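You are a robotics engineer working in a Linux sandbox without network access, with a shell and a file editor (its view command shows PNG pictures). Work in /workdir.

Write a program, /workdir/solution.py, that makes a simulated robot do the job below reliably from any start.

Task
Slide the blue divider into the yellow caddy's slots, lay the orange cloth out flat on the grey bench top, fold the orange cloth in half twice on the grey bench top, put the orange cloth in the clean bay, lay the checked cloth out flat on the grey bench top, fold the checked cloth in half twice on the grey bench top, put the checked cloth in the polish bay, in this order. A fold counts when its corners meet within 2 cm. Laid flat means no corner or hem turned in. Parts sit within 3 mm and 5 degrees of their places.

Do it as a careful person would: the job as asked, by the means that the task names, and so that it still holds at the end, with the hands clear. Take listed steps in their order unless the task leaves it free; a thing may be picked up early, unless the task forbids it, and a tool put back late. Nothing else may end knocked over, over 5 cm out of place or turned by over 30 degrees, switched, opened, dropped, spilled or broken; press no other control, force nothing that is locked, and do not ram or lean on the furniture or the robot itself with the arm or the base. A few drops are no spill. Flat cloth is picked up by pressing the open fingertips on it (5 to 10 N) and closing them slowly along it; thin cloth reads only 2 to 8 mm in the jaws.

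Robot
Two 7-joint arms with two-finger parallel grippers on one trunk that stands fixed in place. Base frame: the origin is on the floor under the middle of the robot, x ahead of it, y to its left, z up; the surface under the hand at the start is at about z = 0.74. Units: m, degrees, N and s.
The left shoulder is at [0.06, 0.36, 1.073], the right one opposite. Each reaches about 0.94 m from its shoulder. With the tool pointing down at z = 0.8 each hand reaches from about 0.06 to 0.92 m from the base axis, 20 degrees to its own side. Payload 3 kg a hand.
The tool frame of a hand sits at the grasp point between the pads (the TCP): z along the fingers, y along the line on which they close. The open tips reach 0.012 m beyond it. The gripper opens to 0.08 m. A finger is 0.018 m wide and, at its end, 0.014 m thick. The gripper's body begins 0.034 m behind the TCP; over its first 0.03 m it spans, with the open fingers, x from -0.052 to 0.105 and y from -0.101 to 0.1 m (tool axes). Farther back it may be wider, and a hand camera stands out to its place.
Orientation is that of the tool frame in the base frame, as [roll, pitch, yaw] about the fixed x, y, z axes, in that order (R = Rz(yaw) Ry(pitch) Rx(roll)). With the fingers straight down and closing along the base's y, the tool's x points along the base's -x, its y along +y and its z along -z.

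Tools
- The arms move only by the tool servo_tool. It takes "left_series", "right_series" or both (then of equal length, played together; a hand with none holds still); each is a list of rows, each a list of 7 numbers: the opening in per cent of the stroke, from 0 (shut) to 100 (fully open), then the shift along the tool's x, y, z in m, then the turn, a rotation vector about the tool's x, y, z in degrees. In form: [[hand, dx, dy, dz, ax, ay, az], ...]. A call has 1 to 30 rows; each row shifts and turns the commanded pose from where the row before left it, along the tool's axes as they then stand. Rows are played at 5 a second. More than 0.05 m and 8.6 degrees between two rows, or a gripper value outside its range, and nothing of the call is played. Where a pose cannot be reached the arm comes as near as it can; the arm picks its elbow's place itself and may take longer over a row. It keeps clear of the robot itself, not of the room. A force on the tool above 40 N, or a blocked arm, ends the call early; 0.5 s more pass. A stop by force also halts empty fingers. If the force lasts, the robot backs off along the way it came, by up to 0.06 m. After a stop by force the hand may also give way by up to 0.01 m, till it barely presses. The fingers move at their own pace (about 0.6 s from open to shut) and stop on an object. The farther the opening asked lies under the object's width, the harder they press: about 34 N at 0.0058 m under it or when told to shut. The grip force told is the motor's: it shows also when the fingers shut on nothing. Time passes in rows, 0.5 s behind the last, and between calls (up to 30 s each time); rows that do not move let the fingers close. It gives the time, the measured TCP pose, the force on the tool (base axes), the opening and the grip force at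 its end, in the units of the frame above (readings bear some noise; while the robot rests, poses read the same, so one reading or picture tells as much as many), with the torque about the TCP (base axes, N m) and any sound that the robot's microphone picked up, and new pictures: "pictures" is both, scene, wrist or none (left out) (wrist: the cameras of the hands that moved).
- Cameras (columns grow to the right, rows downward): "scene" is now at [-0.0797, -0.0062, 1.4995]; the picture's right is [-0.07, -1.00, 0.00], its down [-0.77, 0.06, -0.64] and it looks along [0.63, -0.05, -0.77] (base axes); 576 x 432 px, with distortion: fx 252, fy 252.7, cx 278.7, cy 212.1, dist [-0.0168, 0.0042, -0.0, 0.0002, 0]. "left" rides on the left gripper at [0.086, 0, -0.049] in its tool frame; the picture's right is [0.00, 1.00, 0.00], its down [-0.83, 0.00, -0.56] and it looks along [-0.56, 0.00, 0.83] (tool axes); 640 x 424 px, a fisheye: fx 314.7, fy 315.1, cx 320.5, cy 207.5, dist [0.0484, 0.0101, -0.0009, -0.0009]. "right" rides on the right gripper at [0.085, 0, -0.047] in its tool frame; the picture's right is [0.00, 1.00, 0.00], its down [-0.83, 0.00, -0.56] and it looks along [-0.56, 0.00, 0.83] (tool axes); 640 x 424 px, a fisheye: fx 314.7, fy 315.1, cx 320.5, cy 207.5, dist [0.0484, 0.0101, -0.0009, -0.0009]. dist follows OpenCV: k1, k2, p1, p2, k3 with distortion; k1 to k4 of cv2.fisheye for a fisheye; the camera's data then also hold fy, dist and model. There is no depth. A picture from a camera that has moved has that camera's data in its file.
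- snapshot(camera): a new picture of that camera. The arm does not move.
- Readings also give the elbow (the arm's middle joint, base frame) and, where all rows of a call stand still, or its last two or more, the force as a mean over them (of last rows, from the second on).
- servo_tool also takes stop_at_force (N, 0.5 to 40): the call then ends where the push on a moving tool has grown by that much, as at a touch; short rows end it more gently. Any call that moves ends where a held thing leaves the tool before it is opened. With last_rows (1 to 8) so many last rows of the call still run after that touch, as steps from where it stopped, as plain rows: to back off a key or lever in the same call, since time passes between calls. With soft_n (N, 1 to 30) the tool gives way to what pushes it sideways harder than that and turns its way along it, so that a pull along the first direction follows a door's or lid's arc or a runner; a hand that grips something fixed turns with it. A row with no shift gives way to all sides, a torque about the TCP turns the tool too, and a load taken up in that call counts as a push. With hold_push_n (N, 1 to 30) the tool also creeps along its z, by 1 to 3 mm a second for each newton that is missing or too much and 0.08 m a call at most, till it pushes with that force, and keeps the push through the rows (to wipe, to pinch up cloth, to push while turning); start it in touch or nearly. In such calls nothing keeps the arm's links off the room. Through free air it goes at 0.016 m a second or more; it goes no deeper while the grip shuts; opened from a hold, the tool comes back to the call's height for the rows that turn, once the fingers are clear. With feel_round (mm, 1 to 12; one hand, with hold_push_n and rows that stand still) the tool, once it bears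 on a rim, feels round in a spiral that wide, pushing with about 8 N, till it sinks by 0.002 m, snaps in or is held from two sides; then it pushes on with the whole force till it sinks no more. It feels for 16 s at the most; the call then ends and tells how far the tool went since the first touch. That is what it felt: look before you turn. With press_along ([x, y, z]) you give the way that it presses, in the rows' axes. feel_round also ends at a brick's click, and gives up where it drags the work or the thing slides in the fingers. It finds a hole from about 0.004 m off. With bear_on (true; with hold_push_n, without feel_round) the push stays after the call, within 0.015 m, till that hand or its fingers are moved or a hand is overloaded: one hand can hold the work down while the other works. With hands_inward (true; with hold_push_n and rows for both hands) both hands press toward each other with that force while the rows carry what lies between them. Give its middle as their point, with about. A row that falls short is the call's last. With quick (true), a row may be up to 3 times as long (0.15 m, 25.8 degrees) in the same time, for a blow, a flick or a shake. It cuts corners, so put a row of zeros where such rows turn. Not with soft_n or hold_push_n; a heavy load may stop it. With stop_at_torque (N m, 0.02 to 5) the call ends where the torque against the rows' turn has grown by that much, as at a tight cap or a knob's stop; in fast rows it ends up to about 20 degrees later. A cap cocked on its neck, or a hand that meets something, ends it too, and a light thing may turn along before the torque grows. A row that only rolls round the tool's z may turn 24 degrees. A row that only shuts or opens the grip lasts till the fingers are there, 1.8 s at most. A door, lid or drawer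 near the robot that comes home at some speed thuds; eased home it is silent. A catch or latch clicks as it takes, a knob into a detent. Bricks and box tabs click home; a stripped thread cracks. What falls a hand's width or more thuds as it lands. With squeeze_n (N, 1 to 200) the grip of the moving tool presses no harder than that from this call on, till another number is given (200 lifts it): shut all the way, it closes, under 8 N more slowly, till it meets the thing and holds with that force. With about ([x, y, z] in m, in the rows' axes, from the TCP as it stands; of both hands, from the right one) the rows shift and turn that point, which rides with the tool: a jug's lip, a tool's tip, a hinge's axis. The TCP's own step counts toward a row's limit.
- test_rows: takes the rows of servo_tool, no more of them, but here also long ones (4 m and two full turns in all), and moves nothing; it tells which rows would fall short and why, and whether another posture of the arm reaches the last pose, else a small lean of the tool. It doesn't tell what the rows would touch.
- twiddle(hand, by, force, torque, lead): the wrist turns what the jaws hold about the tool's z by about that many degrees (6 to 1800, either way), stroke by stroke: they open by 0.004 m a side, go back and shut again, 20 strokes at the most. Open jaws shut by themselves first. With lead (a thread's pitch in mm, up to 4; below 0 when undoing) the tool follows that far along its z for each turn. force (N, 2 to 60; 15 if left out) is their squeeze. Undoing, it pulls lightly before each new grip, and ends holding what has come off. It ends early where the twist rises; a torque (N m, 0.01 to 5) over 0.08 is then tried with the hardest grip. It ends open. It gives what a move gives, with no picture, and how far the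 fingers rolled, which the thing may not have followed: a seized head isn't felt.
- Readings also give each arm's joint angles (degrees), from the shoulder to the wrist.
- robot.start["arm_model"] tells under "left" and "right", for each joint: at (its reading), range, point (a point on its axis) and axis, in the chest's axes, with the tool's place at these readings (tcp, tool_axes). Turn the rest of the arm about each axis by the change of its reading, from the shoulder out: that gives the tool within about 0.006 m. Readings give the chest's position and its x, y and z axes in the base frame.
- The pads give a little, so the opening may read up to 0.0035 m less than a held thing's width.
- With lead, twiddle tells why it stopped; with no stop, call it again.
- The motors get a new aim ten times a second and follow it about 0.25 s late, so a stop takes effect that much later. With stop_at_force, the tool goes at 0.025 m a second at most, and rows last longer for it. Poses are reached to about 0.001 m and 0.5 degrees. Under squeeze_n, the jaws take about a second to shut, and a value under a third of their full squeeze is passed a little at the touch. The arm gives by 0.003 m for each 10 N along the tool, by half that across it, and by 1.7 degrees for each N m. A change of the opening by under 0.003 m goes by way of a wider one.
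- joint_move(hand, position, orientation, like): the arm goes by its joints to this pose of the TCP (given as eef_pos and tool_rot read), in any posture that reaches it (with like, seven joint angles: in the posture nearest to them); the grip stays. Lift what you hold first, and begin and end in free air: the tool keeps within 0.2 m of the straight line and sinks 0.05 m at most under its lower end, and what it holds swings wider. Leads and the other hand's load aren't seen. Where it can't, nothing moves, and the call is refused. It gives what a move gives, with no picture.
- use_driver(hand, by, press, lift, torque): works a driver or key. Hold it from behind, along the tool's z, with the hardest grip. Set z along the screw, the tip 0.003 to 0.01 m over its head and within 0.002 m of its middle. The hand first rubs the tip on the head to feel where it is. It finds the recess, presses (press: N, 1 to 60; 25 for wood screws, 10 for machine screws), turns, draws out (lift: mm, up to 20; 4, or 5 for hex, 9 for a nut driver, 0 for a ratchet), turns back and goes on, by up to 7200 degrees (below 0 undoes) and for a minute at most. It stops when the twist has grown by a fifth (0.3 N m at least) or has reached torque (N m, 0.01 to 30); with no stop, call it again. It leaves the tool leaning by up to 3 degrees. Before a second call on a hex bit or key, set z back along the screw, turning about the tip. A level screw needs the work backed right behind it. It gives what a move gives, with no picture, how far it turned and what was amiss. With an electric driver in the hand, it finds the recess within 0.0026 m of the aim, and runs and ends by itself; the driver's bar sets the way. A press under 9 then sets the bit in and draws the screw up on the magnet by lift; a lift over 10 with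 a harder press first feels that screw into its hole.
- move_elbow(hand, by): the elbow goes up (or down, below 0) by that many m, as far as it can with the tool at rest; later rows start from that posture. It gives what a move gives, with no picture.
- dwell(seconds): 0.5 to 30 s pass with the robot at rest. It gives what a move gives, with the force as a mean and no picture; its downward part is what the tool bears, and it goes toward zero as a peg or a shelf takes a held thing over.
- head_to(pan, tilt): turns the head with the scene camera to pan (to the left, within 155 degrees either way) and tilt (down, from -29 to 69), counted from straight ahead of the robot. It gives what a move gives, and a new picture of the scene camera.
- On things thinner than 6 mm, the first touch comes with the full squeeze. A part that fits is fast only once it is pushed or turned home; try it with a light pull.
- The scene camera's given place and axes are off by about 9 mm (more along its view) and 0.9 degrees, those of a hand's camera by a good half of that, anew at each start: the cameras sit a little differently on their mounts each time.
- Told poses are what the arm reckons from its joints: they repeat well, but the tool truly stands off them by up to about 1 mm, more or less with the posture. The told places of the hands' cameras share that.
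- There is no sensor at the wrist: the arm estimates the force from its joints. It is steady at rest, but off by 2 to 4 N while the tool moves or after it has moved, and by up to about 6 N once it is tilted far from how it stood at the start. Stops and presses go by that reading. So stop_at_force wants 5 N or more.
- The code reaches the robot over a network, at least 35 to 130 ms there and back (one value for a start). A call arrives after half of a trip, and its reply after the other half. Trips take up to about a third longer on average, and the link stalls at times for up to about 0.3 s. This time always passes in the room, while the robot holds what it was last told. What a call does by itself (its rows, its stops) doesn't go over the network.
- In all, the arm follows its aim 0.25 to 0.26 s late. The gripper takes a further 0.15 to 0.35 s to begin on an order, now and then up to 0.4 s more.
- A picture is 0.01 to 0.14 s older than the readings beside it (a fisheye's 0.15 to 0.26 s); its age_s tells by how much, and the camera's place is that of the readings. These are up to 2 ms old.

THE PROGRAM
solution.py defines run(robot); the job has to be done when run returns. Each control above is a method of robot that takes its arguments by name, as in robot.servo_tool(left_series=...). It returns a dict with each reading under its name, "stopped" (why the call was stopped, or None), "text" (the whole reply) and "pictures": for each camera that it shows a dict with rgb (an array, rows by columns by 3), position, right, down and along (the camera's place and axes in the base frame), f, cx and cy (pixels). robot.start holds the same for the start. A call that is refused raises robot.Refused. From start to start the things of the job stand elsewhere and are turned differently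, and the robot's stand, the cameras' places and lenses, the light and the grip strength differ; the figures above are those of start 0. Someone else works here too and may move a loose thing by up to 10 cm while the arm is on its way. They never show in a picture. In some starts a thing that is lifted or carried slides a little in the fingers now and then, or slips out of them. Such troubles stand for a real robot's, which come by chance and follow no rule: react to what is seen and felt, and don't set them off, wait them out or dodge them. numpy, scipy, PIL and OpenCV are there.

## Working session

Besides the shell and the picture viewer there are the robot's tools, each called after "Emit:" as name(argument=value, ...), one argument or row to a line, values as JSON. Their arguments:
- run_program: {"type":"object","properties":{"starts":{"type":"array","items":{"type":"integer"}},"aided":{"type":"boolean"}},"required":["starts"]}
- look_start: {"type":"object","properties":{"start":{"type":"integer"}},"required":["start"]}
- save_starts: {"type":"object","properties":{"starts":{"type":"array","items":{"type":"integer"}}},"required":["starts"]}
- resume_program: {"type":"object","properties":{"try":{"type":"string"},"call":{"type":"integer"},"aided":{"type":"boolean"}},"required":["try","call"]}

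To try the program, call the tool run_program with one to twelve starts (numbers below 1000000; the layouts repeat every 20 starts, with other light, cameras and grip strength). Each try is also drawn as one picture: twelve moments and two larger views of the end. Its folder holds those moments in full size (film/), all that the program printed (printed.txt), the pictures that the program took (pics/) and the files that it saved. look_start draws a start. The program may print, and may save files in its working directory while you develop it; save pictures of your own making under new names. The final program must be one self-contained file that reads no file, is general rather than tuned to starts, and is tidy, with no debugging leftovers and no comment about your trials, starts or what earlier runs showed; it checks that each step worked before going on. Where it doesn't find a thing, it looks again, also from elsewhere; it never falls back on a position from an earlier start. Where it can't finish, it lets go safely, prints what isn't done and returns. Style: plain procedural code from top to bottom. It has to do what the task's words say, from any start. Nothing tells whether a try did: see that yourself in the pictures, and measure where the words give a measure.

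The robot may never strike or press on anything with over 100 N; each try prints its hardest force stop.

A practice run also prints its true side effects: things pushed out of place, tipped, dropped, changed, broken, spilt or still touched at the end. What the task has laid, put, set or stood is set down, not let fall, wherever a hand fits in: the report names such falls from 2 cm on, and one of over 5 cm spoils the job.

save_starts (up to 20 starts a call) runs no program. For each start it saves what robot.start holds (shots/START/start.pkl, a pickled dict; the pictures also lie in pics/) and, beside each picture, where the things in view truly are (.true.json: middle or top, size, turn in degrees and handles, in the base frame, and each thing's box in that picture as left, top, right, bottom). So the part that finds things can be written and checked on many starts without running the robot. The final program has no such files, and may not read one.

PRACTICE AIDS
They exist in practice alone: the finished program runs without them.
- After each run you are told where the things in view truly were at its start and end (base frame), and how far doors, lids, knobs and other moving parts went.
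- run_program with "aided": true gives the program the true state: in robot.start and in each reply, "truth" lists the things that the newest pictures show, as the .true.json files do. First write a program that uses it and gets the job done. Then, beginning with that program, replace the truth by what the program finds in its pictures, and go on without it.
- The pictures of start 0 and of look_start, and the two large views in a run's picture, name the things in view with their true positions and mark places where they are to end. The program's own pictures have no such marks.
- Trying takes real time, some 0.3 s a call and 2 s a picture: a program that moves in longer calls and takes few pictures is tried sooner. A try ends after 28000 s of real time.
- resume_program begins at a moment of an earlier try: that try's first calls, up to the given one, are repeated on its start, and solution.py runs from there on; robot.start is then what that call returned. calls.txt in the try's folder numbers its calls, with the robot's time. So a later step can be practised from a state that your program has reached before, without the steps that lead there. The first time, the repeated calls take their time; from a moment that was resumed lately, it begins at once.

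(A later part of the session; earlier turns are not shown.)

```bash
cd /workdir && nproc && python3 dev/t_line.py 067
```

```text
2
136  ##DIVIDER 55##^[4.1] 3:.28P[3.6/2] 4:.72P[2/10] 5:.85 6:.85[0/2]H2 7:.84[0/2]H2 8:.82[6/4.1]H2 9:.70S 10:.83P[7/4.3] 11:.77^[2/2]H2 12:.73S 13:.98 <F1[2/2] 14:ok11> <F2[6]d[5.0] 15:ok9>[4.3][4.8] STOWED15 ##ORANGE 479## 16:.18D[8] 17:.20P[4.3/5.3] 18:.77[6/10]H2 19:.78S 20:.97[8/2]H0 21:.76S 22:.98 <F1[2/2] 23:ok4> <F2[7]d[3.8] 24:ok10>[4.8][4.1] STOWED10 ##CHECKED 765## t=765 

137  ##DIVIDER 54##[7] 3:.28P[2/2] 4:.76[2/3.8]H2 5:.67S 6:.88 7:.86[10/0]H2 8:.83[2/2.6]H0 9:.84S 10:.84[2/10]H0 11:.79*~ 12:.78P[2/2] 13:.94^[2/2]H0 14:.72S 15:.99[2/2]H0 16:.70S 17:.98[2/2]H0 18:.72S 19:.71P^[3.7/2.9] 20:.76[2/2]H2 21:.77S 22:.97 23:.95P[2/2] 24:.94[2/10]H2 25:.74S 26:.98 <F1[2/2] 27:ok5> <F2~[3.2]d[4.2] 28:ok17>[3.7][3.8] STOWED12 FETCH[6] 31:.14D[6] 32:.15D[2] 33:.20D[4.6] 34:.27P^[4.2/3.0] 35:.38P[3.7/2] 36:.77D[1] 37:.77D[2] 38:.37P[3.0/2] 39:.72P^[3.0/2] 40:.78 41:.78^[3.8/3.0]H0 42:.64S 43:.64P[3.5/5.4] 44:.62 45:.62P[2/2.6] 46:.80P[3.0/2.9] 47:.84 48:.84[9/2]H2 49:.62S 50:.97[2/9]H0 51:.73S 52:.98 <F1[2/2] 53:ok11> <F2~[3.4]d[7] 54:ok24>[3.8][3.4] STOWED13 ##ORANGE 1493## 55:.15D[3.8]~! 56:.19D[4.3] 57:.25P[2/4.2] 58:.58 59:.59P[2.6/2.7] 60:.58 61:.60P[3.2/3.4] 62:.56 63:.60D[3.2] 64:.36P[2/2] 65:.86 66:.86[2.7/3.0]H0 67:.74S 68:.68P[2.6/2.6] 69:.72[2.6/2]H2 70:.81S 71:.97 <F1[2/2] 72:BAD22> U.50*[2/2] 74:.78S 75:.88[2/2]H2 t=2018 

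138  ##DIVIDER 54##[7] 3:.28P~[2.8/2] 4:.79[3.7/6]H2 5:.73S 6:.98 <F1[4.8/2]R U.94 8:.94[8/2]H0 9:.80S 10:.79[7/5.3]H2 11:.71 12:.91[2.8/2]H0 13:.77 14:.73P[10/2] 15:.87^[2/2]H2 16:.74S 17:.97 <F1[2/2] 18:ok3> <F2[3.7]d[11] 19:BAD89> U.29D[4.6] 21:.44P[2.8/5.3] 22:.72 23:.74[5.3/2]H2 24:.72S 25:.97[8/2]H0 26:.70S 27:.99 <F1[2/2] 28:ok3> <F2[7]d[5.1] 29:ok10>[3.9][3.9] STOWED10 ##ORANGE 825## 30:.21D[3.5] 31:.23P[6/3.7] 32:.38P[3.0/3.9] 33:.43P^[3.0/2] 34:.79[6/2]H2 35:.75S 36:.96 <F1[2/2] 37:ok20> <F2[7]d[3.9] 38:ok10>[4.6][4.1] STOWED22 ##CHECKED 1136## t=1136 

139  ##DIVIDER 102##[4.4] 3:.28P[2.9/2] 4:.69P[2/2] 5:.84 6:.85[0/3.0]H2 7:.83^[0/3.1]H2 8:.81[4.6/3.1]H2 9:.64S 10:.99[2/2]H0 11:.72S 12:.99 <F1[2/2] 13:ok10> <F2[3.7]d[4.6] 14:ok10>[3.6][4.1] STOWED13 ##ORANGE 468## 15:.22D[3.7] 16:.22P^[3.8/3.8] 17:.24P[2.6/3.5] 18:.40 19:.41P[2/2.9] 20:.35P[2/2.6] 21:.80 22:.85[2/2]H2 23:.72S 24:.96[2/2.8]H0 25:.70S 26:.98 <F1[2/2.8] 27:ok18> <F2[3.7]d[4.3] 28:BAD29> U.27D[3.8] 30:.37P[2.9/2] 31:.63 32:.63P^[2.6/4.1] 33:.66 34:.65P[2.6/8] 35:.79[3.2/3.2]H2 36:.72S 37:.96^[2/2]H0 38:.68S 39:.98 <F1[2.8/2.8] 40:ok18> <F2[3.8]d[3.8] 41:BAD34> U.27D[4.6] 43:.17P[2/6] 44:.23P^^^[3.5/3.2] 45:.21P[4.9/11] 46:.19P[5.0/4.6] 47:.30P[3.5/3.8] 48:.31P^[2.9/2.9] 49:.44P[3.1/8] 50:.48P[4.1/2.6] 51:.54P[2/2] 52:.83[2.6/10]H2 53:.74S 54:.99 <F1[2/2] 55:ok12> <F2[3.6]d[4.1] 56:BAD34> U.27D[3.8] 58:.39P^[3.2/2.6] 59:.55P[2/2.8] 60:.96[2.6/2]H0 61:.75S 62:.79[3.4/3.7]H2 63:.49S 64:.97 65:.97 66:.96P[2.9/9] 67:.95 68:.96 69:.95[2/2]H0 70:.71S 71:.97[2/2]H0 72:.69S t=2009 

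140  ##DIVIDER 58##[7] 3:.29P[3.2/2] 4:.76[2/2]H2 5:.73S 6:.97[2/2]H0 7:.71S 8:.99 <F1[2/2] 9:ok4> <F2[3.2]d[4.8] 10:ok19>[3.2][3.6] STOWED12 ##ORANGE 355## 11:.17D[7] 12:.19P[4.0/3.4] 13:.34P[6/2] 14:.62 15:.65P[2/2] 16:.94[2/2]H0 17:.73S 18:.97 <F1[2/2] 19:ok12> <F2[3.2]d[4.0] 20:ok23>[3.6][3.6] STOWED11 ##CHECKED 663## t=663 

141  ##DIVIDER 55##[3.1] 3:.30P^[2/2] 4:.79[9/2]H2 5:.75S 6:.98[10/2]H0 7:.69S 8:.99 <F1[2/2] 9:ok7> <F2[3.2]d[6] 10:ok28>[3.2][3.4] STOWED29 ##ORANGE 350## 11:.16D^[4.3] 12:.20D[3.8] 13:.25P[4.1/2] 14:.43P**[4.9/2] 15:.75 16:.75*[2/2]H2 17:.76S 18:.96^[2/2.9]H0 19:.67S 20:.98 <F1[2/2] 21:BAD17> U.51**[2/8] 23:.53D[2] 24:.50P[8/2] 25:.70P[2/2] 26:.96[2/2]H0 27:.70S 28:.98 <F1[2/2] 29:ok10> <F2[3.4]d[4.1] 30:BAD22> U.26D[4.0] 32:.14P^^^[2/6] 33:.15P^[4.9/6] 34:.17P^^[6/6] 35:.17P[7/5.4] 36:.15P[9/5.0] 37:.15D[4.0] 38:.19D[4.3] 39:.18D[3.6] 40:.39P~[2/2] 41:.86^[2/2]H2 42:.81S 43:.96[2/2]H0 44:.70S 45:.98 <F1[2/2] 46:ok7> <F2[3.8]d[5.4] 47:ok20>[3.6][3.6] STOWED15 ##CHECKED 1436## t=1436 

142  ##DIVIDER 57##[8] 3:.28P[2/2] 4:.72P[2/9] 5:.97*^[2/2.9]H2 6:.74S 7:.99[2/2]H0 8:.70S 9:.99 <F1[2/2] 10:ok15> <F2[3.4]d[3.6] 11:BAD31> U.26D[4.3] 13:.22P[3.8/3.6] 14:.22P[2/3.4] 15:.62P[3.6/2] 16:.89*[2/2]H2 17:.70S 18:.98 <F1[2/2] 19:ok15> <F2[6]d[3.8] 20:BAD17> U.26D[3.8] 22:.24P[6/2] 23:.17P*[9/2.9] 24:.26P[2/3.8] 25:.28P^^[7/3.8]^~! 26:.18D[3.1]^~! 27:.21D[8] 28:.32P[3.6/3.1] 29:.26P[2/2.6] 30:.46P^[2/2] 31:.76[2/2]H2 32:.70S 33:.93[2/2]H0 34:.70S 35:.98[2/2]H0 36:.69S 37:.98 <F1[2/2] 38:ok10> <F2[4.8]d[3.8] 39:ok21>[4.1][3.4] STOWED34 ##ORANGE 1167## 40:.17D[4.8] 41:.24D[7] 42:.21D[4.3] 43:.32D[3.4] 44:.43~ 45:.44P^[3.8/2.9] 46:.44 47:.44P[4.1/2] 48:.84[2/2.9]H2 49:.78S 50:.96[2/2.9]H0 51:.79S 52:.98 <F1[2/2] 53:ok17> <F2[6]d[5.3] 54:BAD29> U.27D[4.3]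 56:.35P[2.9/2.9] 57:.45P[4.1/2] 58:.86[2/2]H2 59:.78S 60:.96^[2.6/2]H0 61:.83S 62:.80[4.8/8]H2 63:.59 64:.96^[2.6/2]H0 65:.84S 66:.78[7/7]H2 67:.66S 68:.96 <F1[2/2] 69:ok23> <F2[3.1]d[4.1] 70:ok30>[2.9][4.1] STOWED24 ##CHECKED 2013## t=2013 

143  ##DIVIDER 56##[6] 3:.28P[3.0/2] 4:.73[4.6/2]H2 5:.72S 6:.98[8/5.3]H0 7:.69S 8:.98 <F1[2/2] 9:ok5> <F2[3.3]d[4.0] 10:BAD28> U.26D[4.6] 12:.21D[4.6] 13:.15P[3.3/7] 14:.18P[9/3.0] 15:.75[2/5.3]H2 16:.72S 17:.96 <F1[2/2] 18:ok6> <F2[6]d[4.0] 19:ok22>[4.3][3.6] STOWED17 ##ORANGE 589## 20:.17D[8] 21:.20D[11] 22:.38P[3.3/2.6] 23:.43 24:.45P[2/9] 25:.80[4.6/6]H2 26:.78S 27:.96[2/2]H0 28:.71S 29:.97 <F1[2/2] 30:ok6> <F2[7]R 31:ok5>[6]d[3.0] 32:BAD28> U.25D[7] 34:.42P[3.6/8] 35:.32P*[3.3/2.6] 36:.29P*[3.0/2] 37:.30P[3.3/2] 38:.30P*[3.3/2] 39:.30 40:.31D[4.0] 41:.38P**[3.3/3.0] 42:.88*[2/2]H2 43:.74S 44:.95 45:.93 46:.93[2/2]H0 47:.71S 48:.96[7/6]^~!H0 49:.84P[2.6/6] 50:.93[2/2]H0 51:.81S 52:.78[3.3/11]H2 53:.73 54:.95 55:.96P[3.0/2.6] 56:.90^[2/2]H2 57:.77S 58:.97[2/5.3]H0 59:.77S 60:.74^[2/2]H0 61:.80S 62:.78[9/3.0]H2 63:.86S 64:.97 65:.96P[2/7] 66:.92[2/7]H0 67:.75S 68:.72[3.6/2]H2 69:.68 70:.95 71:.95[2/4.0]H0 72:.70S 73:.98 74:.97P[6/3.0] 75:.92[2/2]H0 t=2029 

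144  ##DIVIDER 142##[6] 3:.28P~[3.1/2.6] 4:.73[2/2]H2 5:.76S 6:.97[2/10]H0 7:.72S 8:.99 <F1[2/2] 9:ok3> <F2[3.6]d[12] 10:ok18>[5.4][4.3] STOWED12 ##ORANGE 434## 11:.22D[3.7] 12:.26P[3.6/3.2] 13:.46 14:.47P[2.6/2.6] 15:.89*[2.6/2.6]H2 16:.72S 17:.97[8/2]H0 18:.83S 19:.81^[2.6/3.2]H2 20:.62S 21:.99[4.6/4.4]H0 22:.73S 23:.99^[2.6/2]H0 24:.72S 25:.99 <F1[2/2] 26:ok25> <F2~[4.8]d[4.1] 27:ok28>[4.8][3.9] STOWED28 ##CHECKED 927## t=927 

145  ##DIVIDER 57##[6] 3:.28P~[2.9/2] 4:.83[2/2]H2 5:.76S 6:.98 <F1[2/2] 7:ok2> <F2[3.6]d[7] 8:ok24>[3.8][3.6] STOWED14 ##ORANGE 308## 9:.25D[3.8] 10:.38P[3.6/2] 11:.44 12:.45P[8/2] 13:.82 14:.81^[2/2]H0 15:.75S 16:.69P[2.6/2] 17:.94[2/11]H0 18:.79S 19:.73[10/12]H2 20:.90S 21:.83[4.6/2]H0 22:.89S 23:.83[2/3.8]H2 24:.89S 25:.99 <F1[2.9/2.9] 26:ok14> <F2[6]d[8] 27:BAD41> U.27D[4.6] 29:.32P[4.3/5.3] FETCH[8] 31:.22P[3.8/9] 32:.34P[7/8] 33:.60P[2/2] 34:.92[2/2]H0 35:.84S 36:.77[4.3/4.3]H2 37:.58S 38:.97[2.9/2.9]H0 39:.75S 40:.97 <F1[2/2] 41:ok9> <F2[5.0]d[4.3] 42:ok10>[3.8][4.3] STOWED15 ##CHECKED 1280## t=1280 

146  ##DIVIDER 57##[6] 3:.28P~[3.3/7] 4:.76[2/2]H2 5:.77S 6:.98[4.8/2]H0 7:.75S 8:.74[6/3.7]^~!H2 9:.62P[2/2] 10:.95^[2/2]H0 11:.74S 12:.73P[2/3.1] 13:.96[2/2]H0 14:.74S 15:.74[2/2]H0 16:.73*[2/2]H0 17:.73**[6/8]H2 18:.71S 19:.73P[2.6/2] 20:.94*[2/2]H2 21:.75S 22:.98[5.1/2]H0 23:.73S 24:.73[4.8/2]H0 25:.73***[4.2/8]H2 26:.61S 27:.99 <F1[2/2] 28:ok20> <F2[6]d[2]d[2]d[2] 29:BAD27> U.35D[4.2] 31:.31P[6/3.3] 32:.67P[6/5.3] 33:.94[5.1/2]H0 34:.79S 35:.78[11/11]H2 36:.81S 37:.79[8/11]^~!H2 38:.66 39:.68P[4.2/2] 40:.75P[9/2] 41:.95 42:.96 <F1[5.3/2]R U.95 44:.95[2.6/6]H0 45:.74S 46:.98[2/2]H0 47:.72S 48:.98 <F1[2/4.8]R U.93 50:.93[2/2.6]H0 51:.73S 52:.99[2/2]H0 53:.72S 54:.98 <F1[2/2] 55:ok4> <F2[7]d[4.2] 56:ok18>[6][4.2] STOWED14 ##ORANGE 1588##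 57:.24D[7] 58:.34P[2/2] 59:.71 60:.71P[2/2.6] 61:.97[2.9/10]H0 62:.78S 63:.99 <F1[2/2] 64:ok8> <F2[5.3]d[8] 65:ok22>[6][4.0] STOWED27 ##CHECKED 1862## t=1862 

147  ##DIVIDER 102##[5.2] 3:.28P[3.2/2] 4:.77*[2/2]H2 5:.73S 6:.97[2/2]H0 7:.73S 8:.99 <F1[2/2] 9:ok5> <F2~[3.2]d[4.4] 10:ok25>[3.6][3.2] STOWED15 ##ORANGE 393## 11:.17D[4.8] 12:.27P[2/2.8] 13:.45P[0/3.2] 14:.45P[0/3.2] 15:.46P[0/2] 16:.45P[0/2.8] 17:.45P[0/3.2] 18:.43D[3.2] 19:.26P[3.6/3.6] 20:.36P[4.4/3.6] 21:.36D[2] 22:.37P[2/2] 23:.54P[2/2] 24:.93[2/2]H0 25:.82S 26:.77^[2.8/2]H2 27:.78*~ 28:.74 29:.96P^[2.8/2] 30:.93[3.2/3.2]H0 31:.83S 32:.79[2.8/3.6]H2 33:.58S*~ 34:.77S 35:.97 <F1[2/2] 36:ok11> <F2~[3.2]d[3.6] 37:BAD24> U.26D[3.6] 39:.24P[2.8/2.8] 40:.26P[4.0/2.8] 41:.32D[3.2] 42:.35 43:.35P[2.8/4.8] 44:.44P[2.8/2] 45:.58P^[2/2] 46:.95^[2/2]H0 47:.76S 48:.97[2/2]H0 49:.73S 50:.98^[2/2]H0 51:.75S 52:.98[2/2]H0 53:.72S 54:.98 55:.94P[2/2] 56:.94 57:.94[2/2]H0 58:.76S 59:.97[2/2]H0 60:.76S 61:.98[2/2]H0 62:.72S 63:.97P^[2/2.8] 64:.93[2/3.2]H0 65:.79S 66:.74*[3.2/3.2]H2 67:.56S*~ 68:.70S 69:.98 <F1[2/2] 70:ok14> <F2~[3.2]d[7] 71:BAD41> U.27D[4.0] t=2004 
```

```bash
cd /workdir && grep -H -E "FOLDED|STOWED|unfold|RESTORED|SET DOWN|NOT FREE" runs/067_start*/log.txt | sed -e 's/runs.067_start//' -e 's/.log.txt//' | cut -c1-150
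```

```text
136:FOLDED True blunt 5 stray 2 quad [134. 275. 135. 277.] PAIRS [  5.  11. 271. 273. 276. 277.]
136:FOLDED True blunt 5 stray 2 quad [135. 138. 136. 142.] PAIRS [2. 5. 6. 8. 8. 9.]
136:STOWED [138. 144.] out [85. 86.] area 1.03 PAIRS [ 2.  9. 11. 13. 13. 15.]
136:FOLDED True blunt 7 stray 4 quad [134. 279. 133. 276.] PAIRS [  4.   4. 274. 275. 276. 277.]
136:FOLDED True blunt 5 stray 2 quad [137. 139. 143. 142.] PAIRS [ 5.  5.  6.  7.  7. 10.]
136:STOWED [134. 137.] out [79. 87.] area 0.95 PAIRS [ 4.  5.  6.  8.  9. 10.]
137:FOLDED True blunt 8 stray 3 quad [136. 271. 138. 280.] PAIRS [  3.   5. 273. 274. 278. 279.]
137:FOLDED True blunt 4 stray 3 quad [135. 135. 139. 142.] PAIRS [ 6.  9. 11. 13. 15. 17.]
137:STOWED [142. 136.] out [85. 74.] area 0.76 PAIRS [ 4.  5.  8.  8. 11. 12.]
137:FOLDED True blunt 8 stray 4 quad [135. 272. 133. 280.] PAIRS [  8.  11. 263. 271. 272. 280.]
137:FOLDED True blunt 9 stray 5 quad [133. 137. 143. 141.] PAIRS [ 4. 10. 10. 20. 23. 24.]
137:STOWED [142. 147.] out [81. 82.] area 1.04 PAIRS [ 7.  8. 10. 13. 13. 13.]
137:SET DOWN #634 t=1508(6062) | R [0.7409, -0.4627, 0.9695] F[0.2, 0.5, -0.7] w3.8 elb 0.22 [0, 31, -11, 91, 6, 59, -54]
137:FOLDED False blunt 15 stray 5 quad [133. 276. 137. 287.] PAIRS [  9.  22. 262. 270. 278. 286.]
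137:unfold 0.50
138:RESTORED
138:unfold 0.94
138:FOLDED True blunt 5 stray 3 quad [133. 273. 134. 280.] PAIRS [  1.   3. 276. 277. 278. 279.]
138:FOLDED False blunt 31 stray 28 quad [126. 172. 167. 128.] PAIRS [ 4. 22. 65. 69. 86. 89.]
138:unfold 0.29
138:FOLDED True blunt 8 stray 3 quad [134. 270. 137. 280.] PAIRS [  2.   3. 276. 277. 277. 279.]
138:FOLDED True blunt 6 stray 3 quad [135. 136. 140. 142.] PAIRS [ 4.  7.  7.  9.  9. 10.]
138:STOWED [138. 145.] out [83. 96.] area 1.02 PAIRS [ 3.  3.  5. 10. 10. 10.]
138:FOLDED True blunt 7 stray 4 quad [136. 273. 135. 282.] PAIRS [  5.  20. 267. 271. 276. 281.]
138:FOLDED True blunt 7 stray 3 quad [135. 139. 141. 144.] PAIRS [ 7.  7.  8.  9.  9. 10.]
138:STOWED [145. 131.] out [77. 68.] area 0.84 PAIRS [ 9. 11. 14. 19. 21. 22.]
139:FOLDED True blunt 5 stray 3 quad [135. 275. 135. 277.] PAIRS [  2.  10. 274. 276. 277. 279.]
139:FOLDED True blunt 4 stray 2 quad [137. 139. 137. 139.] PAIRS [ 2.  6.  6.  8.  9. 10.]
139:STOWED [139. 144.] out [72. 81.] area 1.00 PAIRS [ 4.  6.  9. 10. 11. 13.]
139:FOLDED True blunt 7 stray 5 quad [132. 276. 139. 280.] PAIRS [  7.  18. 273. 275. 276. 278.]
139:FOLDED False blunt 20 stray 8 quad [137. 137. 145. 154.] PAIRS [11. 17. 18. 20. 27. 29.]
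139:unfold 0.27
139:FOLDED True blunt 6 stray 3 quad [136. 272. 137. 283.] PAIRS [  4.  18. 271. 273. 277. 279.]
139:FOLDED False blunt 17 stray 6 quad [135. 135. 143. 157.] PAIRS [21. 25. 26. 31. 34. 34.]
139:unfold 0.27
139:FOLDED True blunt 6 stray 4 quad [135. 273. 136. 277.] PAIRS [  8.  12. 272. 273. 278. 278.]
139:FOLDED False blunt 17 stray 7 quad [135. 136. 149. 147.] PAIRS [ 9. 15. 22. 26. 30. 34.]
139:unfold 0.27
140:FOLDED True blunt 6 stray 2 quad [134. 275. 136. 277.] PAIRS [  2.   4. 276. 276. 278. 278.]
140:FOLDED True blunt 9 stray 3 quad [133. 138. 143. 142.] PAIRS [ 4.  7. 12. 14. 17. 19.]
140:STOWED [141. 145.] out [81. 90.] area 1.03 PAIRS [ 4.  6.  6.  9.  9. 12.]
140:FOLDED True blunt 6 stray 2 quad [136. 276. 135. 284.] PAIRS [  8.  12. 271. 275. 277. 281.]
140:FOLDED True blunt 6 stray 3 quad [138. 143. 141. 142.] PAIRS [ 7. 10. 13. 19. 21. 23.]
140:STOWED [135. 138.] out [79. 86.] area 0.95 PAIRS [ 6.  9.  9.  9. 10. 11.]
141:FOLDED True blunt 5 stray 2 quad [136. 276. 135. 276.] PAIRS [  2.   7. 277. 277. 277. 277.]
141:FOLDED True blunt 11 stray 8 quad [132. 136. 142. 148.] PAIRS [ 2. 12. 22. 24. 26. 28.]
141:STOWED [149. 147.] out [81. 88.] area 1.06 PAIRS [ 2.  9. 19. 21. 27. 29.]
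141:FOLDED False blunt 17 stray 6 quad [133. 278. 139. 287.] PAIRS [  9.  17. 265. 273. 277. 285.]
141:unfold 0.51
141:FOLDED True blunt 6 stray 4 quad [136. 276. 136. 278.] PAIRS [  2.  10. 274. 275. 276. 277.]
141:FOLDED False blunt 13 stray 3 quad [137. 141. 139. 150.] PAIRS [ 5.  7. 17. 19. 19. 22.]
141:unfold 0.26
141:FOLDED True blunt 6 stray 3 quad [136. 272. 138. 281.] PAIRS [  6.   7. 269. 273. 275. 279.]
141:FOLDED True blunt 8 stray 4 quad [133. 136. 140. 142.] PAIRS [ 6.  7.  9. 11. 15. 20.]
141:STOWED [143. 133.] out [79. 72.] area 0.90 PAIRS [ 4.  7.  8. 12. 14. 15.]
142:FOLDED True blunt 7 stray 4 quad [136. 273. 137. 276.] PAIRS [  4.  15. 271. 273. 276. 277.]
142:FOLDED False blunt 10 stray 4 quad [135. 136. 134. 152.] PAIRS [12. 14. 21. 24. 27. 31.]
142:unfold 0.26
142:FOLDED True blunt 13 stray 5 quad [134. 273. 133. 284.] PAIRS [  9.  15. 265. 272. 274. 281.]
142:FOLDED False blunt 8 stray 4 quad [134. 137. 138. 149.] PAIRS [ 8.  9. 14. 14. 14. 17.]
142:unfold 0.26
142:SET DOWN #304 t=733(3485) | L [0.581, -0.0044, 1.0219] F[0.8, 0.1, 0.5] w4.3 | R [0.5798, -0.2443, 1.0222] F[0.9, 0.0, 0.8] w0.0 elb 0.20 [24, 0, 
142:SET DOWN #314 t=761(3622) | R [0.519, -0.3837, 1.0817] F[1.1, 1.4, 0.0] w2.9 elb 0.12 [34, -19, -35, 134, -12, 62, -84]
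142:FOLDED True blunt 7 stray 3 quad [136. 274. 135. 277.] PAIRS [  4.  10. 269. 272. 274. 277.]
142:FOLDED True blunt 10 stray 3 quad [133. 135. 142. 143.] PAIRS [ 7.  9. 12. 13. 16. 21.]
142:STOWED [141. 140.] out [89. 76.] area 0.98 PAIRS [ 5.  6.  8. 27. 29. 34.]
142:FOLDED True blunt 9 stray 3 quad [135. 277. 138. 280.] PAIRS [  3.  17. 266. 268. 277. 279.]
142:FOLDED False blunt 17 stray 12 quad [136. 135. 142. 157.] PAIRS [ 8.  9. 11. 22. 23. 29.]
142:unfold 0.27
142:FOLDED True blunt 10 stray 4 quad [136. 274. 132. 280.] PAIRS [ 15.  23. 268. 270. 273. 277.]
142:FOLDED True blunt 12 stray 3 quad [133. 136. 144. 148.] PAIRS [ 6. 14. 17. 17. 23. 30.]
142:STOWED [140. 138.] out [73. 80.] area 0.96 PAIRS [ 5.  5.  7. 21. 23. 24.]
143:FOLDED True blunt 7 stray 3 quad [134. 271. 136. 278.] PAIRS [  1.   5. 274. 274. 278. 278.]
143:FOLDED False blunt 15 stray 7 quad [130. 136. 148. 146.] PAIRS [ 6.  9. 15. 21. 23. 28.]
143:unfold 0.26
143:FOLDED True blunt 6 stray 3 quad [135. 268. 134. 282.] PAIRS [  6.   6. 268. 273. 274. 279.]
143:FOLDED True blunt 5 stray 3 quad [133. 135. 135. 147.] PAIRS [ 2.  9. 11. 14. 21. 22.]
143:STOWED [143. 145.] out [87. 82.] area 1.04 PAIRS [ 4.  9. 12. 14. 15. 17.]
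143:FOLDED True blunt 8 stray 4 quad [134. 277. 138. 282.] PAIRS [  6.   6. 270. 274. 275. 279.]
143:RESTORED
143:FOLDED True blunt 8 stray 6 quad [132. 267. 137. 283.] PAIRS [  5.   5. 270. 274. 274. 277.]
143:FOLDED False blunt 8 stray 5 quad [136. 133. 135. 150.] PAIRS [ 5. 11. 12. 26. 27. 28.]
143:unfold 0.25
143:SET DOWN #554 t=1336(5738) | L [0.6537, -0.0036, 0.7947] F[-1.0, 0.7, 1.4] w2.3 | R [0.6533, -0.2223, 0.7961] F[-0.9, 0.8, 2.1] w0.0 elb 0.19 [-2,
144:FOLDED True blunt 6 stray 3 quad [135. 274. 136. 279.] PAIRS [  2.   3. 275. 275. 277. 277.]
144:FOLDED True blunt 10 stray 2 quad [134. 136. 143. 145.] PAIRS [ 5.  7. 11. 12. 16. 18.]
144:STOWED [139. 145.] out [88. 93.] area 1.02 PAIRS [ 6.  6.  6.  8.  9. 12.]
144:FOLDED True blunt 5 stray 3 quad [136. 279. 135. 279.] PAIRS [  4.  25. 257. 258. 277. 279.]
144:FOLDED True blunt 6 stray 2 quad [136. 140. 140. 142.] PAIRS [ 8. 13. 15. 27. 27. 28.]
144:STOWED [136. 140.] out [84. 87.] area 0.97 PAIRS [ 8.  9. 12. 24. 27. 28.]
145:FOLDED True blunt 7 stray 3 quad [133. 270. 136. 278.] PAIRS [  2.   2. 277. 277. 277. 277.]
145:FOLDED True blunt 9 stray 4 quad [134. 138. 141. 144.] PAIRS [ 4. 10. 10. 14. 15. 24.]
145:STOWED [141. 144.] out [76. 85.] area 1.03 PAIRS [ 6.  9.  9. 11. 14. 14.]
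145:FOLDED True blunt 7 stray 5 quad [136. 276. 135. 278.] PAIRS [  2.  14. 264. 264. 276. 276.]
145:FOLDED False blunt 25 stray 11 quad [133. 137. 157. 153.] PAIRS [ 4. 23. 31. 34. 37. 41.]
145:unfold 0.27
145:FOLDED True blunt 5 stray 5 quad [134. 273. 133. 276.] PAIRS [  2.   9. 270. 272. 278. 279.]
145:FOLDED True blunt 6 stray 3 quad [138. 139. 139. 144.] PAIRS [ 2.  4.  4.  9. 10. 10.]
145:STOWED [133. 138.] out [72. 78.] area 0.94 PAIRS [ 3.  9. 11. 12. 12. 15.]
146:SET DOWN #116 t=258(767) | L [0.5273, -0.0155, 0.7811] F[-0.7, -0.7, 1.9] w0.0 | R [0.5214, -0.2553, 0.7805] F[-1.5, -0.6, 0.3] w3.7 elb 0.23 [16,
146:FOLDED True blunt 5 stray 2 quad [132. 275. 132. 278.] PAIRS [  4.  20. 264. 268. 278. 282.]
146:FOLDED False blunt 4 stray 18 quad [121. 189. 212. 130.] PAIRS [ 21.  27. 177. 193. 195. 213.]
146:unfold 0.35
146:SET DOWN #456 t=1091(4232) | L [0.5157, 0.0021, 0.8166] F[-1.3, -1.3, 0.3] w0.0 | R [0.5026, -0.2411, 0.8165] F[-0.5, -0.8, 1.5] w10.8 elb 0.20 [-
146:RESTORED
146:unfold 0.95
146:RESTORED
146:unfold 0.93
146:FOLDED True blunt 6 stray 3 quad [136. 275. 132. 278.] PAIRS [  3.   4. 274. 274. 278. 278.]
146:FOLDED True blunt 12 stray 2 quad [133. 136. 138. 144.] PAIRS [ 3.  8.  9. 11. 15. 18.]
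146:STOWED [139. 144.] out [77. 80.] area 1.00 PAIRS [ 4.  7.  7.  9. 10. 14.]
146:FOLDED True blunt 4 stray 3 quad [137. 278. 136. 275.] PAIRS [  2.   8. 273. 274. 278. 279.]
146:FOLDED True blunt 13 stray 4 quad [134. 139. 148. 141.] PAIRS [ 9. 10. 13. 14. 19. 22.]
146:STOWED [139. 137.] out [81. 86.] area 0.96 PAIRS [ 6.  9. 14. 24. 25. 27.]
147:FOLDED True blunt 6 stray 2 quad [132. 272. 138. 279.] PAIRS [  1.   5. 275. 275. 278. 278.]
147:FOLDED True blunt 13 stray 4 quad [132. 134. 145. 148.] PAIRS [ 4. 11. 14. 14. 21. 25.]
147:STOWED [140. 146.] out [81. 88.] area 1.03 PAIRS [ 4.  6.  6. 12. 14. 15.]
147:FOLDED True blunt 7 stray 4 quad [138. 273. 133. 281.] PAIRS [  8.  11. 272. 274. 277. 278.]
147:FOLDED False blunt 7 stray 4 quad [136. 139. 139. 149.] PAIRS [ 5.  9. 12. 19. 23. 24.]
147:unfold 0.26
147:FOLDED True blunt 7 stray 4 quad [132. 275. 137. 280.] PAIRS [  4.  14. 269. 272. 276. 279.]
147:FOLDED False blunt 22 stray 14 quad [131. 136. 155. 155.] PAIRS [ 9. 18. 25. 32. 33. 41.]
147:unfold 0.27
```

```bash
cd /workdir && cat dev/t_f3.py; python3 dev/t_f3.py 067
```

```text
# corner offsets through fold 2 and the stow, in the cloth's own axes: u = crease2 -> near hem, v = crease1 -> hem side; layers sorted
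import sys,re,glob,json,numpy as np
def C(l): return np.array(json.loads(re.search(r'(\[\[.*?\]\])',l).group(1)),float)
for f in sorted(glob.glob('/workdir/runs/%s_start*/log.txt'%sys.argv[1])):
    L=open(f).read().split('\n'); st=re.search(r'start(\d+)',f).group(1); last=None; order=None
    for i,l in enumerate(L):
        if l.strip().startswith('seen'): last=C(l)
        if l.startswith('FOLDED') and 'PAIRS [' in l:
            p=[float(x) for x in re.search(r'PAIRS \[(.*)\]',l).group(1).split()]
            if p[5]>200:
                c=last; far=np.argsort(-c[:,0])[:2]; near=np.argsort(-c[:,0])[2:]
                top=lambda ix:ix[np.argsort(-c[ix,2])]
                far,near=top(far),top(near); order=[near[0],near[1],far[1],far[0]]
                a=np.radians(35); U=np.array([np.cos(a),np.sin(a)]); V=np.array([-np.sin(a),np.cos(a)])
                strip='strip(top-bot) near u%+3.0f v%+3.0f far u%+3.0f v%+3.0f'%(-(c[near[0]]-c[near[1]])[:2]@U,(c[near[0]]-c[near[1]])[:2]@V,(c[far[0]]-c[far[1]])[:2]@U,(c[far[0]]-c[far[1]])[:2]@V)
            else:
                c=last[order]; d=c-np.median(c,0)
                print(st,strip,'| fold',' '.join('(%+3.0f,%+3.0f,%2.0f)'%(-x[0],x[1],z-740) for x,z in zip(d,c[:,2])),'max %2.0f'%p[5],l.split()[1],re.search(r'quad \[(.*?)\]',l).group(1).replace('.',''))
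        for tag in ('edge','stowed'):
            if l.strip().startswith(tag+' ') and order is not None:
                c=C(l)[order]; d=c-np.median(c,0)
                if tag=='edge': uv=np.column_stack([-d[:,0],d[:,1]])
                else: s=1 if 'ora' in l else -1; uv=np.column_stack([s*d[:,1],s*d[:,0]])
                extra=re.search(r' w([\d.]+)',L[i-1]).group(1) if tag=='edge' else L[i+1][:45]
                print(' '*47,'%-6s'%tag,' '.join('(%+3.0f,%+3.0f,%2.0f)'%(*x,z-740) for x,z in zip(uv,c[:,2])),'max %2.0f'%max(np.linalg.norm(a-b) for a in c for b in c),extra)
136 strip(top-bot) near u -4 v +1 far u -1 v -4 | fold ( -3, +0, 6) ( +3, +0, 4) ( +4, -1, 2) ( -4, +2, 1) max  9 True 135 138 136 142
                                                edge   ( -2, +1, 5) ( +2, -1, 2) ( +2, -2, 1) ( -6, +1, 1) max  9 4.8
                                                stowed ( +5, +0, 5) ( -3, +0, 9) ( -5, +1,10) ( +3, +0,20) max 15 STOWED [138. 144.] out [85. 86.] area 1.03 PA
136 strip(top-bot) near u +1 v -2 far u -2 v +2 | fold ( -0, -1,10) ( +2, -1, 5) ( +0, +3, 4) ( -4, +1, 1) max 10 True 137 139 143 142
                                                edge   ( +1, -0,11) ( +2, -2, 3) ( -1, +2, 3) ( -6, +0, 1) max 12 4.1
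                                                stowed ( +7, -2, 5) ( -1, -2, 6) ( -2, +2, 7) ( +1, +2,11) max 10 STOWED [134. 137.] out [79. 87.] area 0.95 PA
137 strip(top-bot) near u +1 v +2 far u -5 v -2 | fold ( -2, +0,12) ( +2, -4, 9) ( +2, -0, 1) (-12, +0, 1) max 17 True 135 135 139 142
                                                edge   ( -0, +2,11) ( +2, -4, 9) ( -0, -2, 2) (-12, +2, 1) max 17 3.8
                                                stowed ( +4, -0, 5) ( -4, -4, 5) ( -4, +0, 6) ( +6, +2, 8) max 12 STOWED [142. 136.] out [85. 74.] area 0.76 PA
137 strip(top-bot) near u +8 v -1 far u+10 v -5 | fold ( +2, -3,12) ( -2, -1,11) (-18, +9, 5) ( +4, +1, 3) max 24 True 133 137 143 141
                                                edge   ( +2, -3,10) ( -2, -1,10) (-20, +9, 5) ( +2, +1, 4) max 26 3.4
                                                stowed ( +4, -0, 5) ( -4, -2, 5) ( +4, +6,13) ( -8, +0,11) max 13 STOWED [142. 147.] out [81. 82.] area 1.04 PA
138 strip(top-bot) near u +1 v -1 far u -2 v +0 | fold (-18,+26, 1) (+18,-30,11) (+18,-26, 9) (-36,+38, 1) max 89 False 126 172 167 128
138 strip(top-bot) near u +1 v -0 far u -1 v -0 | fold ( +0, +1, 9) ( +4, -5, 3) ( -0, +0, 2) ( -4, +0, 1) max 10 True 135 136 140 142
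                                                edge   ( +1, +2, 7) ( +4, -5, 2) ( -1, +0, 2) ( -6, +0, 1) max 11 3.9
                                                stowed ( +7, +2, 5) ( -2, -1, 9) ( -1, +1,11) ( +1, -1,13) max 10 STOWED [138. 145.] out [83. 96.] area 1.02 PA
138 strip(top-bot) near u +5 v -0 far u-10 v -5 | fold ( -2, +2, 9) ( +4, -6, 4) ( +2, +4, 3) ( -2, -2, 1) max 10 True 135 139 141 144
                                                edge   ( -0, +2, 9) ( +4, -6, 3) ( +0, +2, 2) ( -4, -2, 1) max 12 4.1
                                                stowed ( +4, +1, 5) ( -4, -5,10) ( -8, +3,10) ( +4, -1,27) max 22 STOWED [145. 131.] out [77. 68.] area 0.84 PA
139 strip(top-bot) near u -2 v +1 far u +2 v -2 | fold ( -2, +2,10) ( +4, +0, 9) ( +2, -0, 7) ( -2, -0, 1) max 10 True 137 139 137 139
                                                edge   ( -2, +2, 9) ( +4, +0, 9) ( +2, -0, 7) ( -2, -0, 1) max 10 4.1
                                                stowed ( +6, +0, 6) ( -2, -2, 6) ( +0, +0, 7) ( -0, -0,17) max 13 STOWED [139. 144.] out [72. 81.] area 1.00 PA
139 strip(top-bot) near u -2 v -9 far u -3 v -3 | fold ( -4, +1,20) ( -2, +8, 1) (+20, -7, 5) ( +2, -1, 5) max 29 False 137 137 145 154
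139 strip(top-bot) near u +2 v +2 far u +6 v+16 | fold ( -8,+12,20) (+13, -4,22) (-13,-19, 6) ( +8, +4, 3) max 34 False 135 135 143 157
139 strip(top-bot) near u -6 v -2 far u -0 v +3 | fold ( +6, -8,16) (+16, -6, 5) ( -6, +6, 6) (-14,+10, 1) max 34 False 135 136 149 147
140 strip(top-bot) near u -2 v +1 far u -1 v -1 | fold ( +4, -2, 8) (+10, -3, 4) ( -4, +4, 3) ( -8, +2, 1) max 19 True 133 138 143 142
                                                edge   ( +6, -2, 7) ( +8, -4, 3) ( -6, +4, 3) ( -8, +2, 1) max 18 3.6
                                                stowed ( +2, -2, 5) ( -8, -4, 5) ( -2, +3, 6) ( +2, +2, 9) max 12 STOWED [141. 145.] out [81. 90.] area 1.03 PA
140 strip(top-bot) near u +4 v -1 far u -6 v -5 | fold ( -2, -2,26) ( +4, -2, 8) ( +2, +4, 7) ( -6, +2, 4) max 23 True 138 143 141 142
                                                edge   ( -0, -0,21) ( +4, -4, 3) ( +0, +2, 2) (-10, +0, 1) max 22 3.6
                                                stowed ( +6, -2, 5) ( -4, -0, 6) ( -2, +6, 7) ( +2, +0,13) max 11 STOWED [135. 138.] out [79. 86.] area 0.95 PA
141 strip(top-bot) near u -1 v +1 far u +0 v +0 | fold ( +8, -6,11) (+16, -4, 2) ( -8, +4, 3) (-10, +4, 2) max 28 True 132 136 142 148
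                                                edge   (+10, -6, 7) (+12, -6, 2) (-10, +6, 3) (-12, +6, 2) max 26 3.4
                                                stowed ( -6, -7, 5) (-16, -9, 7) ( +8, +8, 5) ( +6, +7, 7) max 29 STOWED [149. 147.] out [81. 88.] area 1.06 PA
141 strip(top-bot) near u -2 v +1 far u +1 v -2 | fold ( -8, +4,14) ( +8, -4, 6) ( +8, -4, 1) ( -8, +4, 7) max 22 False 137 141 139 150
141 strip(top-bot) near u +4 v -1 far u -6 v +2 | fold ( +2, +0, 9) ( -2, -1, 4) ( +8, +0, 5) (-12, +2, 1) max 20 True 133 136 140 142
                                                edge   ( +2, +0, 8) ( -2, +0, 3) ( +4, -3, 4) (-14, +2, 1) max 20 3.6
                                                stowed ( -0, -3, 5) ( +2, +2, 9) (-12, -1, 6) ( -0, +1,12) max 15 STOWED [143. 133.] out [79. 72.] area 0.90 PA
142 strip(top-bot) near u -2 v +2 far u -5 v-14 | fold ( -6, +8,10) (+14, -4, 8) ( +6, +4, 6) (-16, -8, 3) max 31 False 135 136 134 152
142 strip(top-bot) near u -9 v +1 far u +7 v-11 | fold (-10, +4, 9) ( +6, -2,12) ( +2, +2, 4) ( -2, -4, 1) max 17 False 134 137 138 149
142 strip(top-bot) near u -5 v +2 far u +3 v +1 | fold ( -9, +5,11) ( +4, -2, 4) ( +4, -8, 1) ( -4, +2, 1) max 21 True 133 135 142 143
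                                                edge   ( -6, +6,11) ( +4, -2, 3) ( +4, -8, 1) ( -4, +2, 1) max 19 3.4
                                                stowed (+10,-25, 5) ( -0, +0, 9) ( -2, +0,14) ( +0, +6,14) max 34 STOWED [141. 140.] out [89. 76.] area 0.98 PA
142 strip(top-bot) near u -2 v +2 far u-11 v -1 | fold ( -1, +0, 9) ( -4, +7, 1) (+22, -4, 7) ( +1, +0, 1) max 29 False 136 135 142 157
142 strip(top-bot) near u -6 v -5 far u +3 v-11 | fold ( -2, -6,25) ( +6, -0,15) ( +2, +0,10) ( -6,+12, 1) max 30 True 133 136 144 148
                                                edge   ( -1, -3,22) ( +4, -1,13) ( +1, +1, 8) ( -8,+10, 1) max 26 4.1
                                                stowed ( +2, -2, 5) ( -2, -2, 7) ( -2, +2, 7) ( +2, +6,28) max 24 STOWED [140. 138.] out [73. 80.] area 0.96 PA
143 strip(top-bot) near u -4 v +2 far u +0 v +0 | fold ( +6, -4, 4) (+14, -6, 1) ( -6, +4, 4) (-11, +8, 4) max 28 False 130 136 148 146
143 strip(top-bot) near u -5 v +2 far u +6 v +1 | fold ( +3, -1, 9) (+16, -5, 8) ( -3, +1, 3) ( -4, +1, 1) max 22 True 133 135 135 147
                                                edge   ( +6, -0, 7) (+14, -8, 7) ( -6, +0, 2) ( -8, +2, 1) max 24 3.6
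                                                stowed ( +4, -1, 5) (-10, -5, 5) ( -0, +1,13) ( +0, +3,16) max 17 STOWED [143. 145.] out [87. 82.] area 1.04 PA
143 strip(top-bot) near u +3 v +2 far u -4 v -4 | fold ( -0, +4, 6) ( +6, -4, 7) ( -0, +4, 1) (-15,-18, 1) max 28 False 136 133 135 150
144 strip(top-bot) near u -3 v +0 far u +0 v +0 | fold ( +4, -2, 7) (+10, -2, 5) ( -4, +5, 3) ( -6, +2, 1) max 18 True 134 136 143 145
                                                edge   ( +4, -2, 7) ( +9, -4, 4) ( -4, +6, 3) ( -8, +2, 1) max 18 4.3
                                                stowed ( +2, -1, 5) ( -8, -2, 5) ( -2, +3, 8) ( +4, +1,10) max 12 STOWED [139. 145.] out [88. 93.] area 1.02 PA
144 strip(top-bot) near u-21 v-14 far u +1 v -3 | fold (-14,-18, 8) ( +6, -0, 9) ( +6, +0, 1) ( -6, +8, 4) max 28 True 136 140 140 142
                                                edge   (-16,-16, 8) ( +8, -0, 7) ( +6, +0, 1) ( -6, +8, 2) max 27 3.9
                                                stowed (+14,-18, 6) ( -4, -2, 5) ( -4, +2,12) ( +4, +6,10) max 28 STOWED [136. 140.] out [84. 87.] area 0.97 PA
145 strip(top-bot) near u -1 v +1 far u +0 v +0 | fold ( -1, -0, 5) ( +8, -6, 6) ( +1, +0, 2) (-14, +4, 1) max 24 True 134 138 141 144
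                                                edge   ( -0, +0, 4) ( +8, -6, 3) ( -0, -0, 1) (-16, +4, 1) max 26 3.6
                                                stowed ( +6, -2, 5) ( -8, -3, 5) ( -4, +2, 5) ( +4, +4,11) max 14 STOWED [141. 144.] out [76. 85.] area 1.03 PA
145 strip(top-bot) near u-12 v -6 far u +1 v +1 | fold ( +3,-13,21) (+25,-10,14) ( -3,+10, 1) ( -7,+12, 1) max 41 False 133 137 157 153
145 strip(top-bot) near u +1 v +2 far u -8 v -1 | fold ( -2, +1, 9) ( +2, -1, 8) ( +2, +1, 7) ( -4, -6, 2) max 10 True 138 139 139 144
                                                edge   ( -0, +2, 8) ( +0, -0, 7) ( +0, +0, 6) ( -6, -4, 2) max 10 4.3
                                                stowed ( +8, -0, 5) ( -0, -0, 6) ( -4, +1, 7) ( +0, -7,15) max 15 STOWED [133. 138.] out [72. 78.] area 0.94 PA
146 strip(top-bot) near u -4 v +2 far u +0 v +2 | fold ( -4, +1, 3) ( +4, -1, 2) ( +6, -3, 3) ( -7, +9, 1) max 18 True 133 136 138 144
                                                edge   ( -4, +2, 2) ( +4, -2, 2) ( +4, -6, 2) ( -8, +4, 1) max 16 4.2
                                                stowed ( +7, +0,11) ( +0, -0,13) ( -5, -6,13) ( +0, +4,15) max 14 STOWED [139. 144.] out [77. 80.] area 1.00 PA
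146 strip(top-bot) near u -5 v +0 far u -1 v -1 | fold ( +2, -5,10) ( +8, -4, 3) ( -2, +4, 2) (-12, +4, 2) max 22 True 134 139 148 141
                                                edge   ( +2, -4, 4) ( +8, -5, 1) ( -2, +4, 1) (-12, +5, 2) max 23 4.0
                                                stowed ( +6,-21, 5) ( -9, -3, 9) ( -3, +4,11) ( +3, +3,12) max 27 STOWED [139. 137.] out [81. 86.] area 0.96 PA
147 strip(top-bot) near u -3 v +0 far u +1 v +1 | fold ( +4, -3, 9) (+16, -7, 3) ( -4, +3, 3) ( -8, +3, 2) max 25 True 132 134 145 148
                                                edge   ( +6, -2, 7) (+14, -8, 2) ( -6, +2, 3) (-10, +2, 1) max 26 3.2
                                                stowed ( +2, -2, 5) (-10, -6, 5) ( -2, +2, 7) ( +2, +2, 9) max 15 STOWED [140. 146.] out [81. 88.] area 1.03 PA
147 strip(top-bot) near u -5 v -6 far u -2 v -2 | fold ( -4, -5,10) ( +6, +2,10) ( +4, -2, 8) (-16, +8, 2) max 24 False 136 139 139 149
147 strip(top-bot) near u -7 v -2 far u +3 v +0 | fold ( +8, -6,14) (+20, -6, 1) ( -8, +6, 1) (-16,+12, 1) max 41 False 131 136 155 155
```

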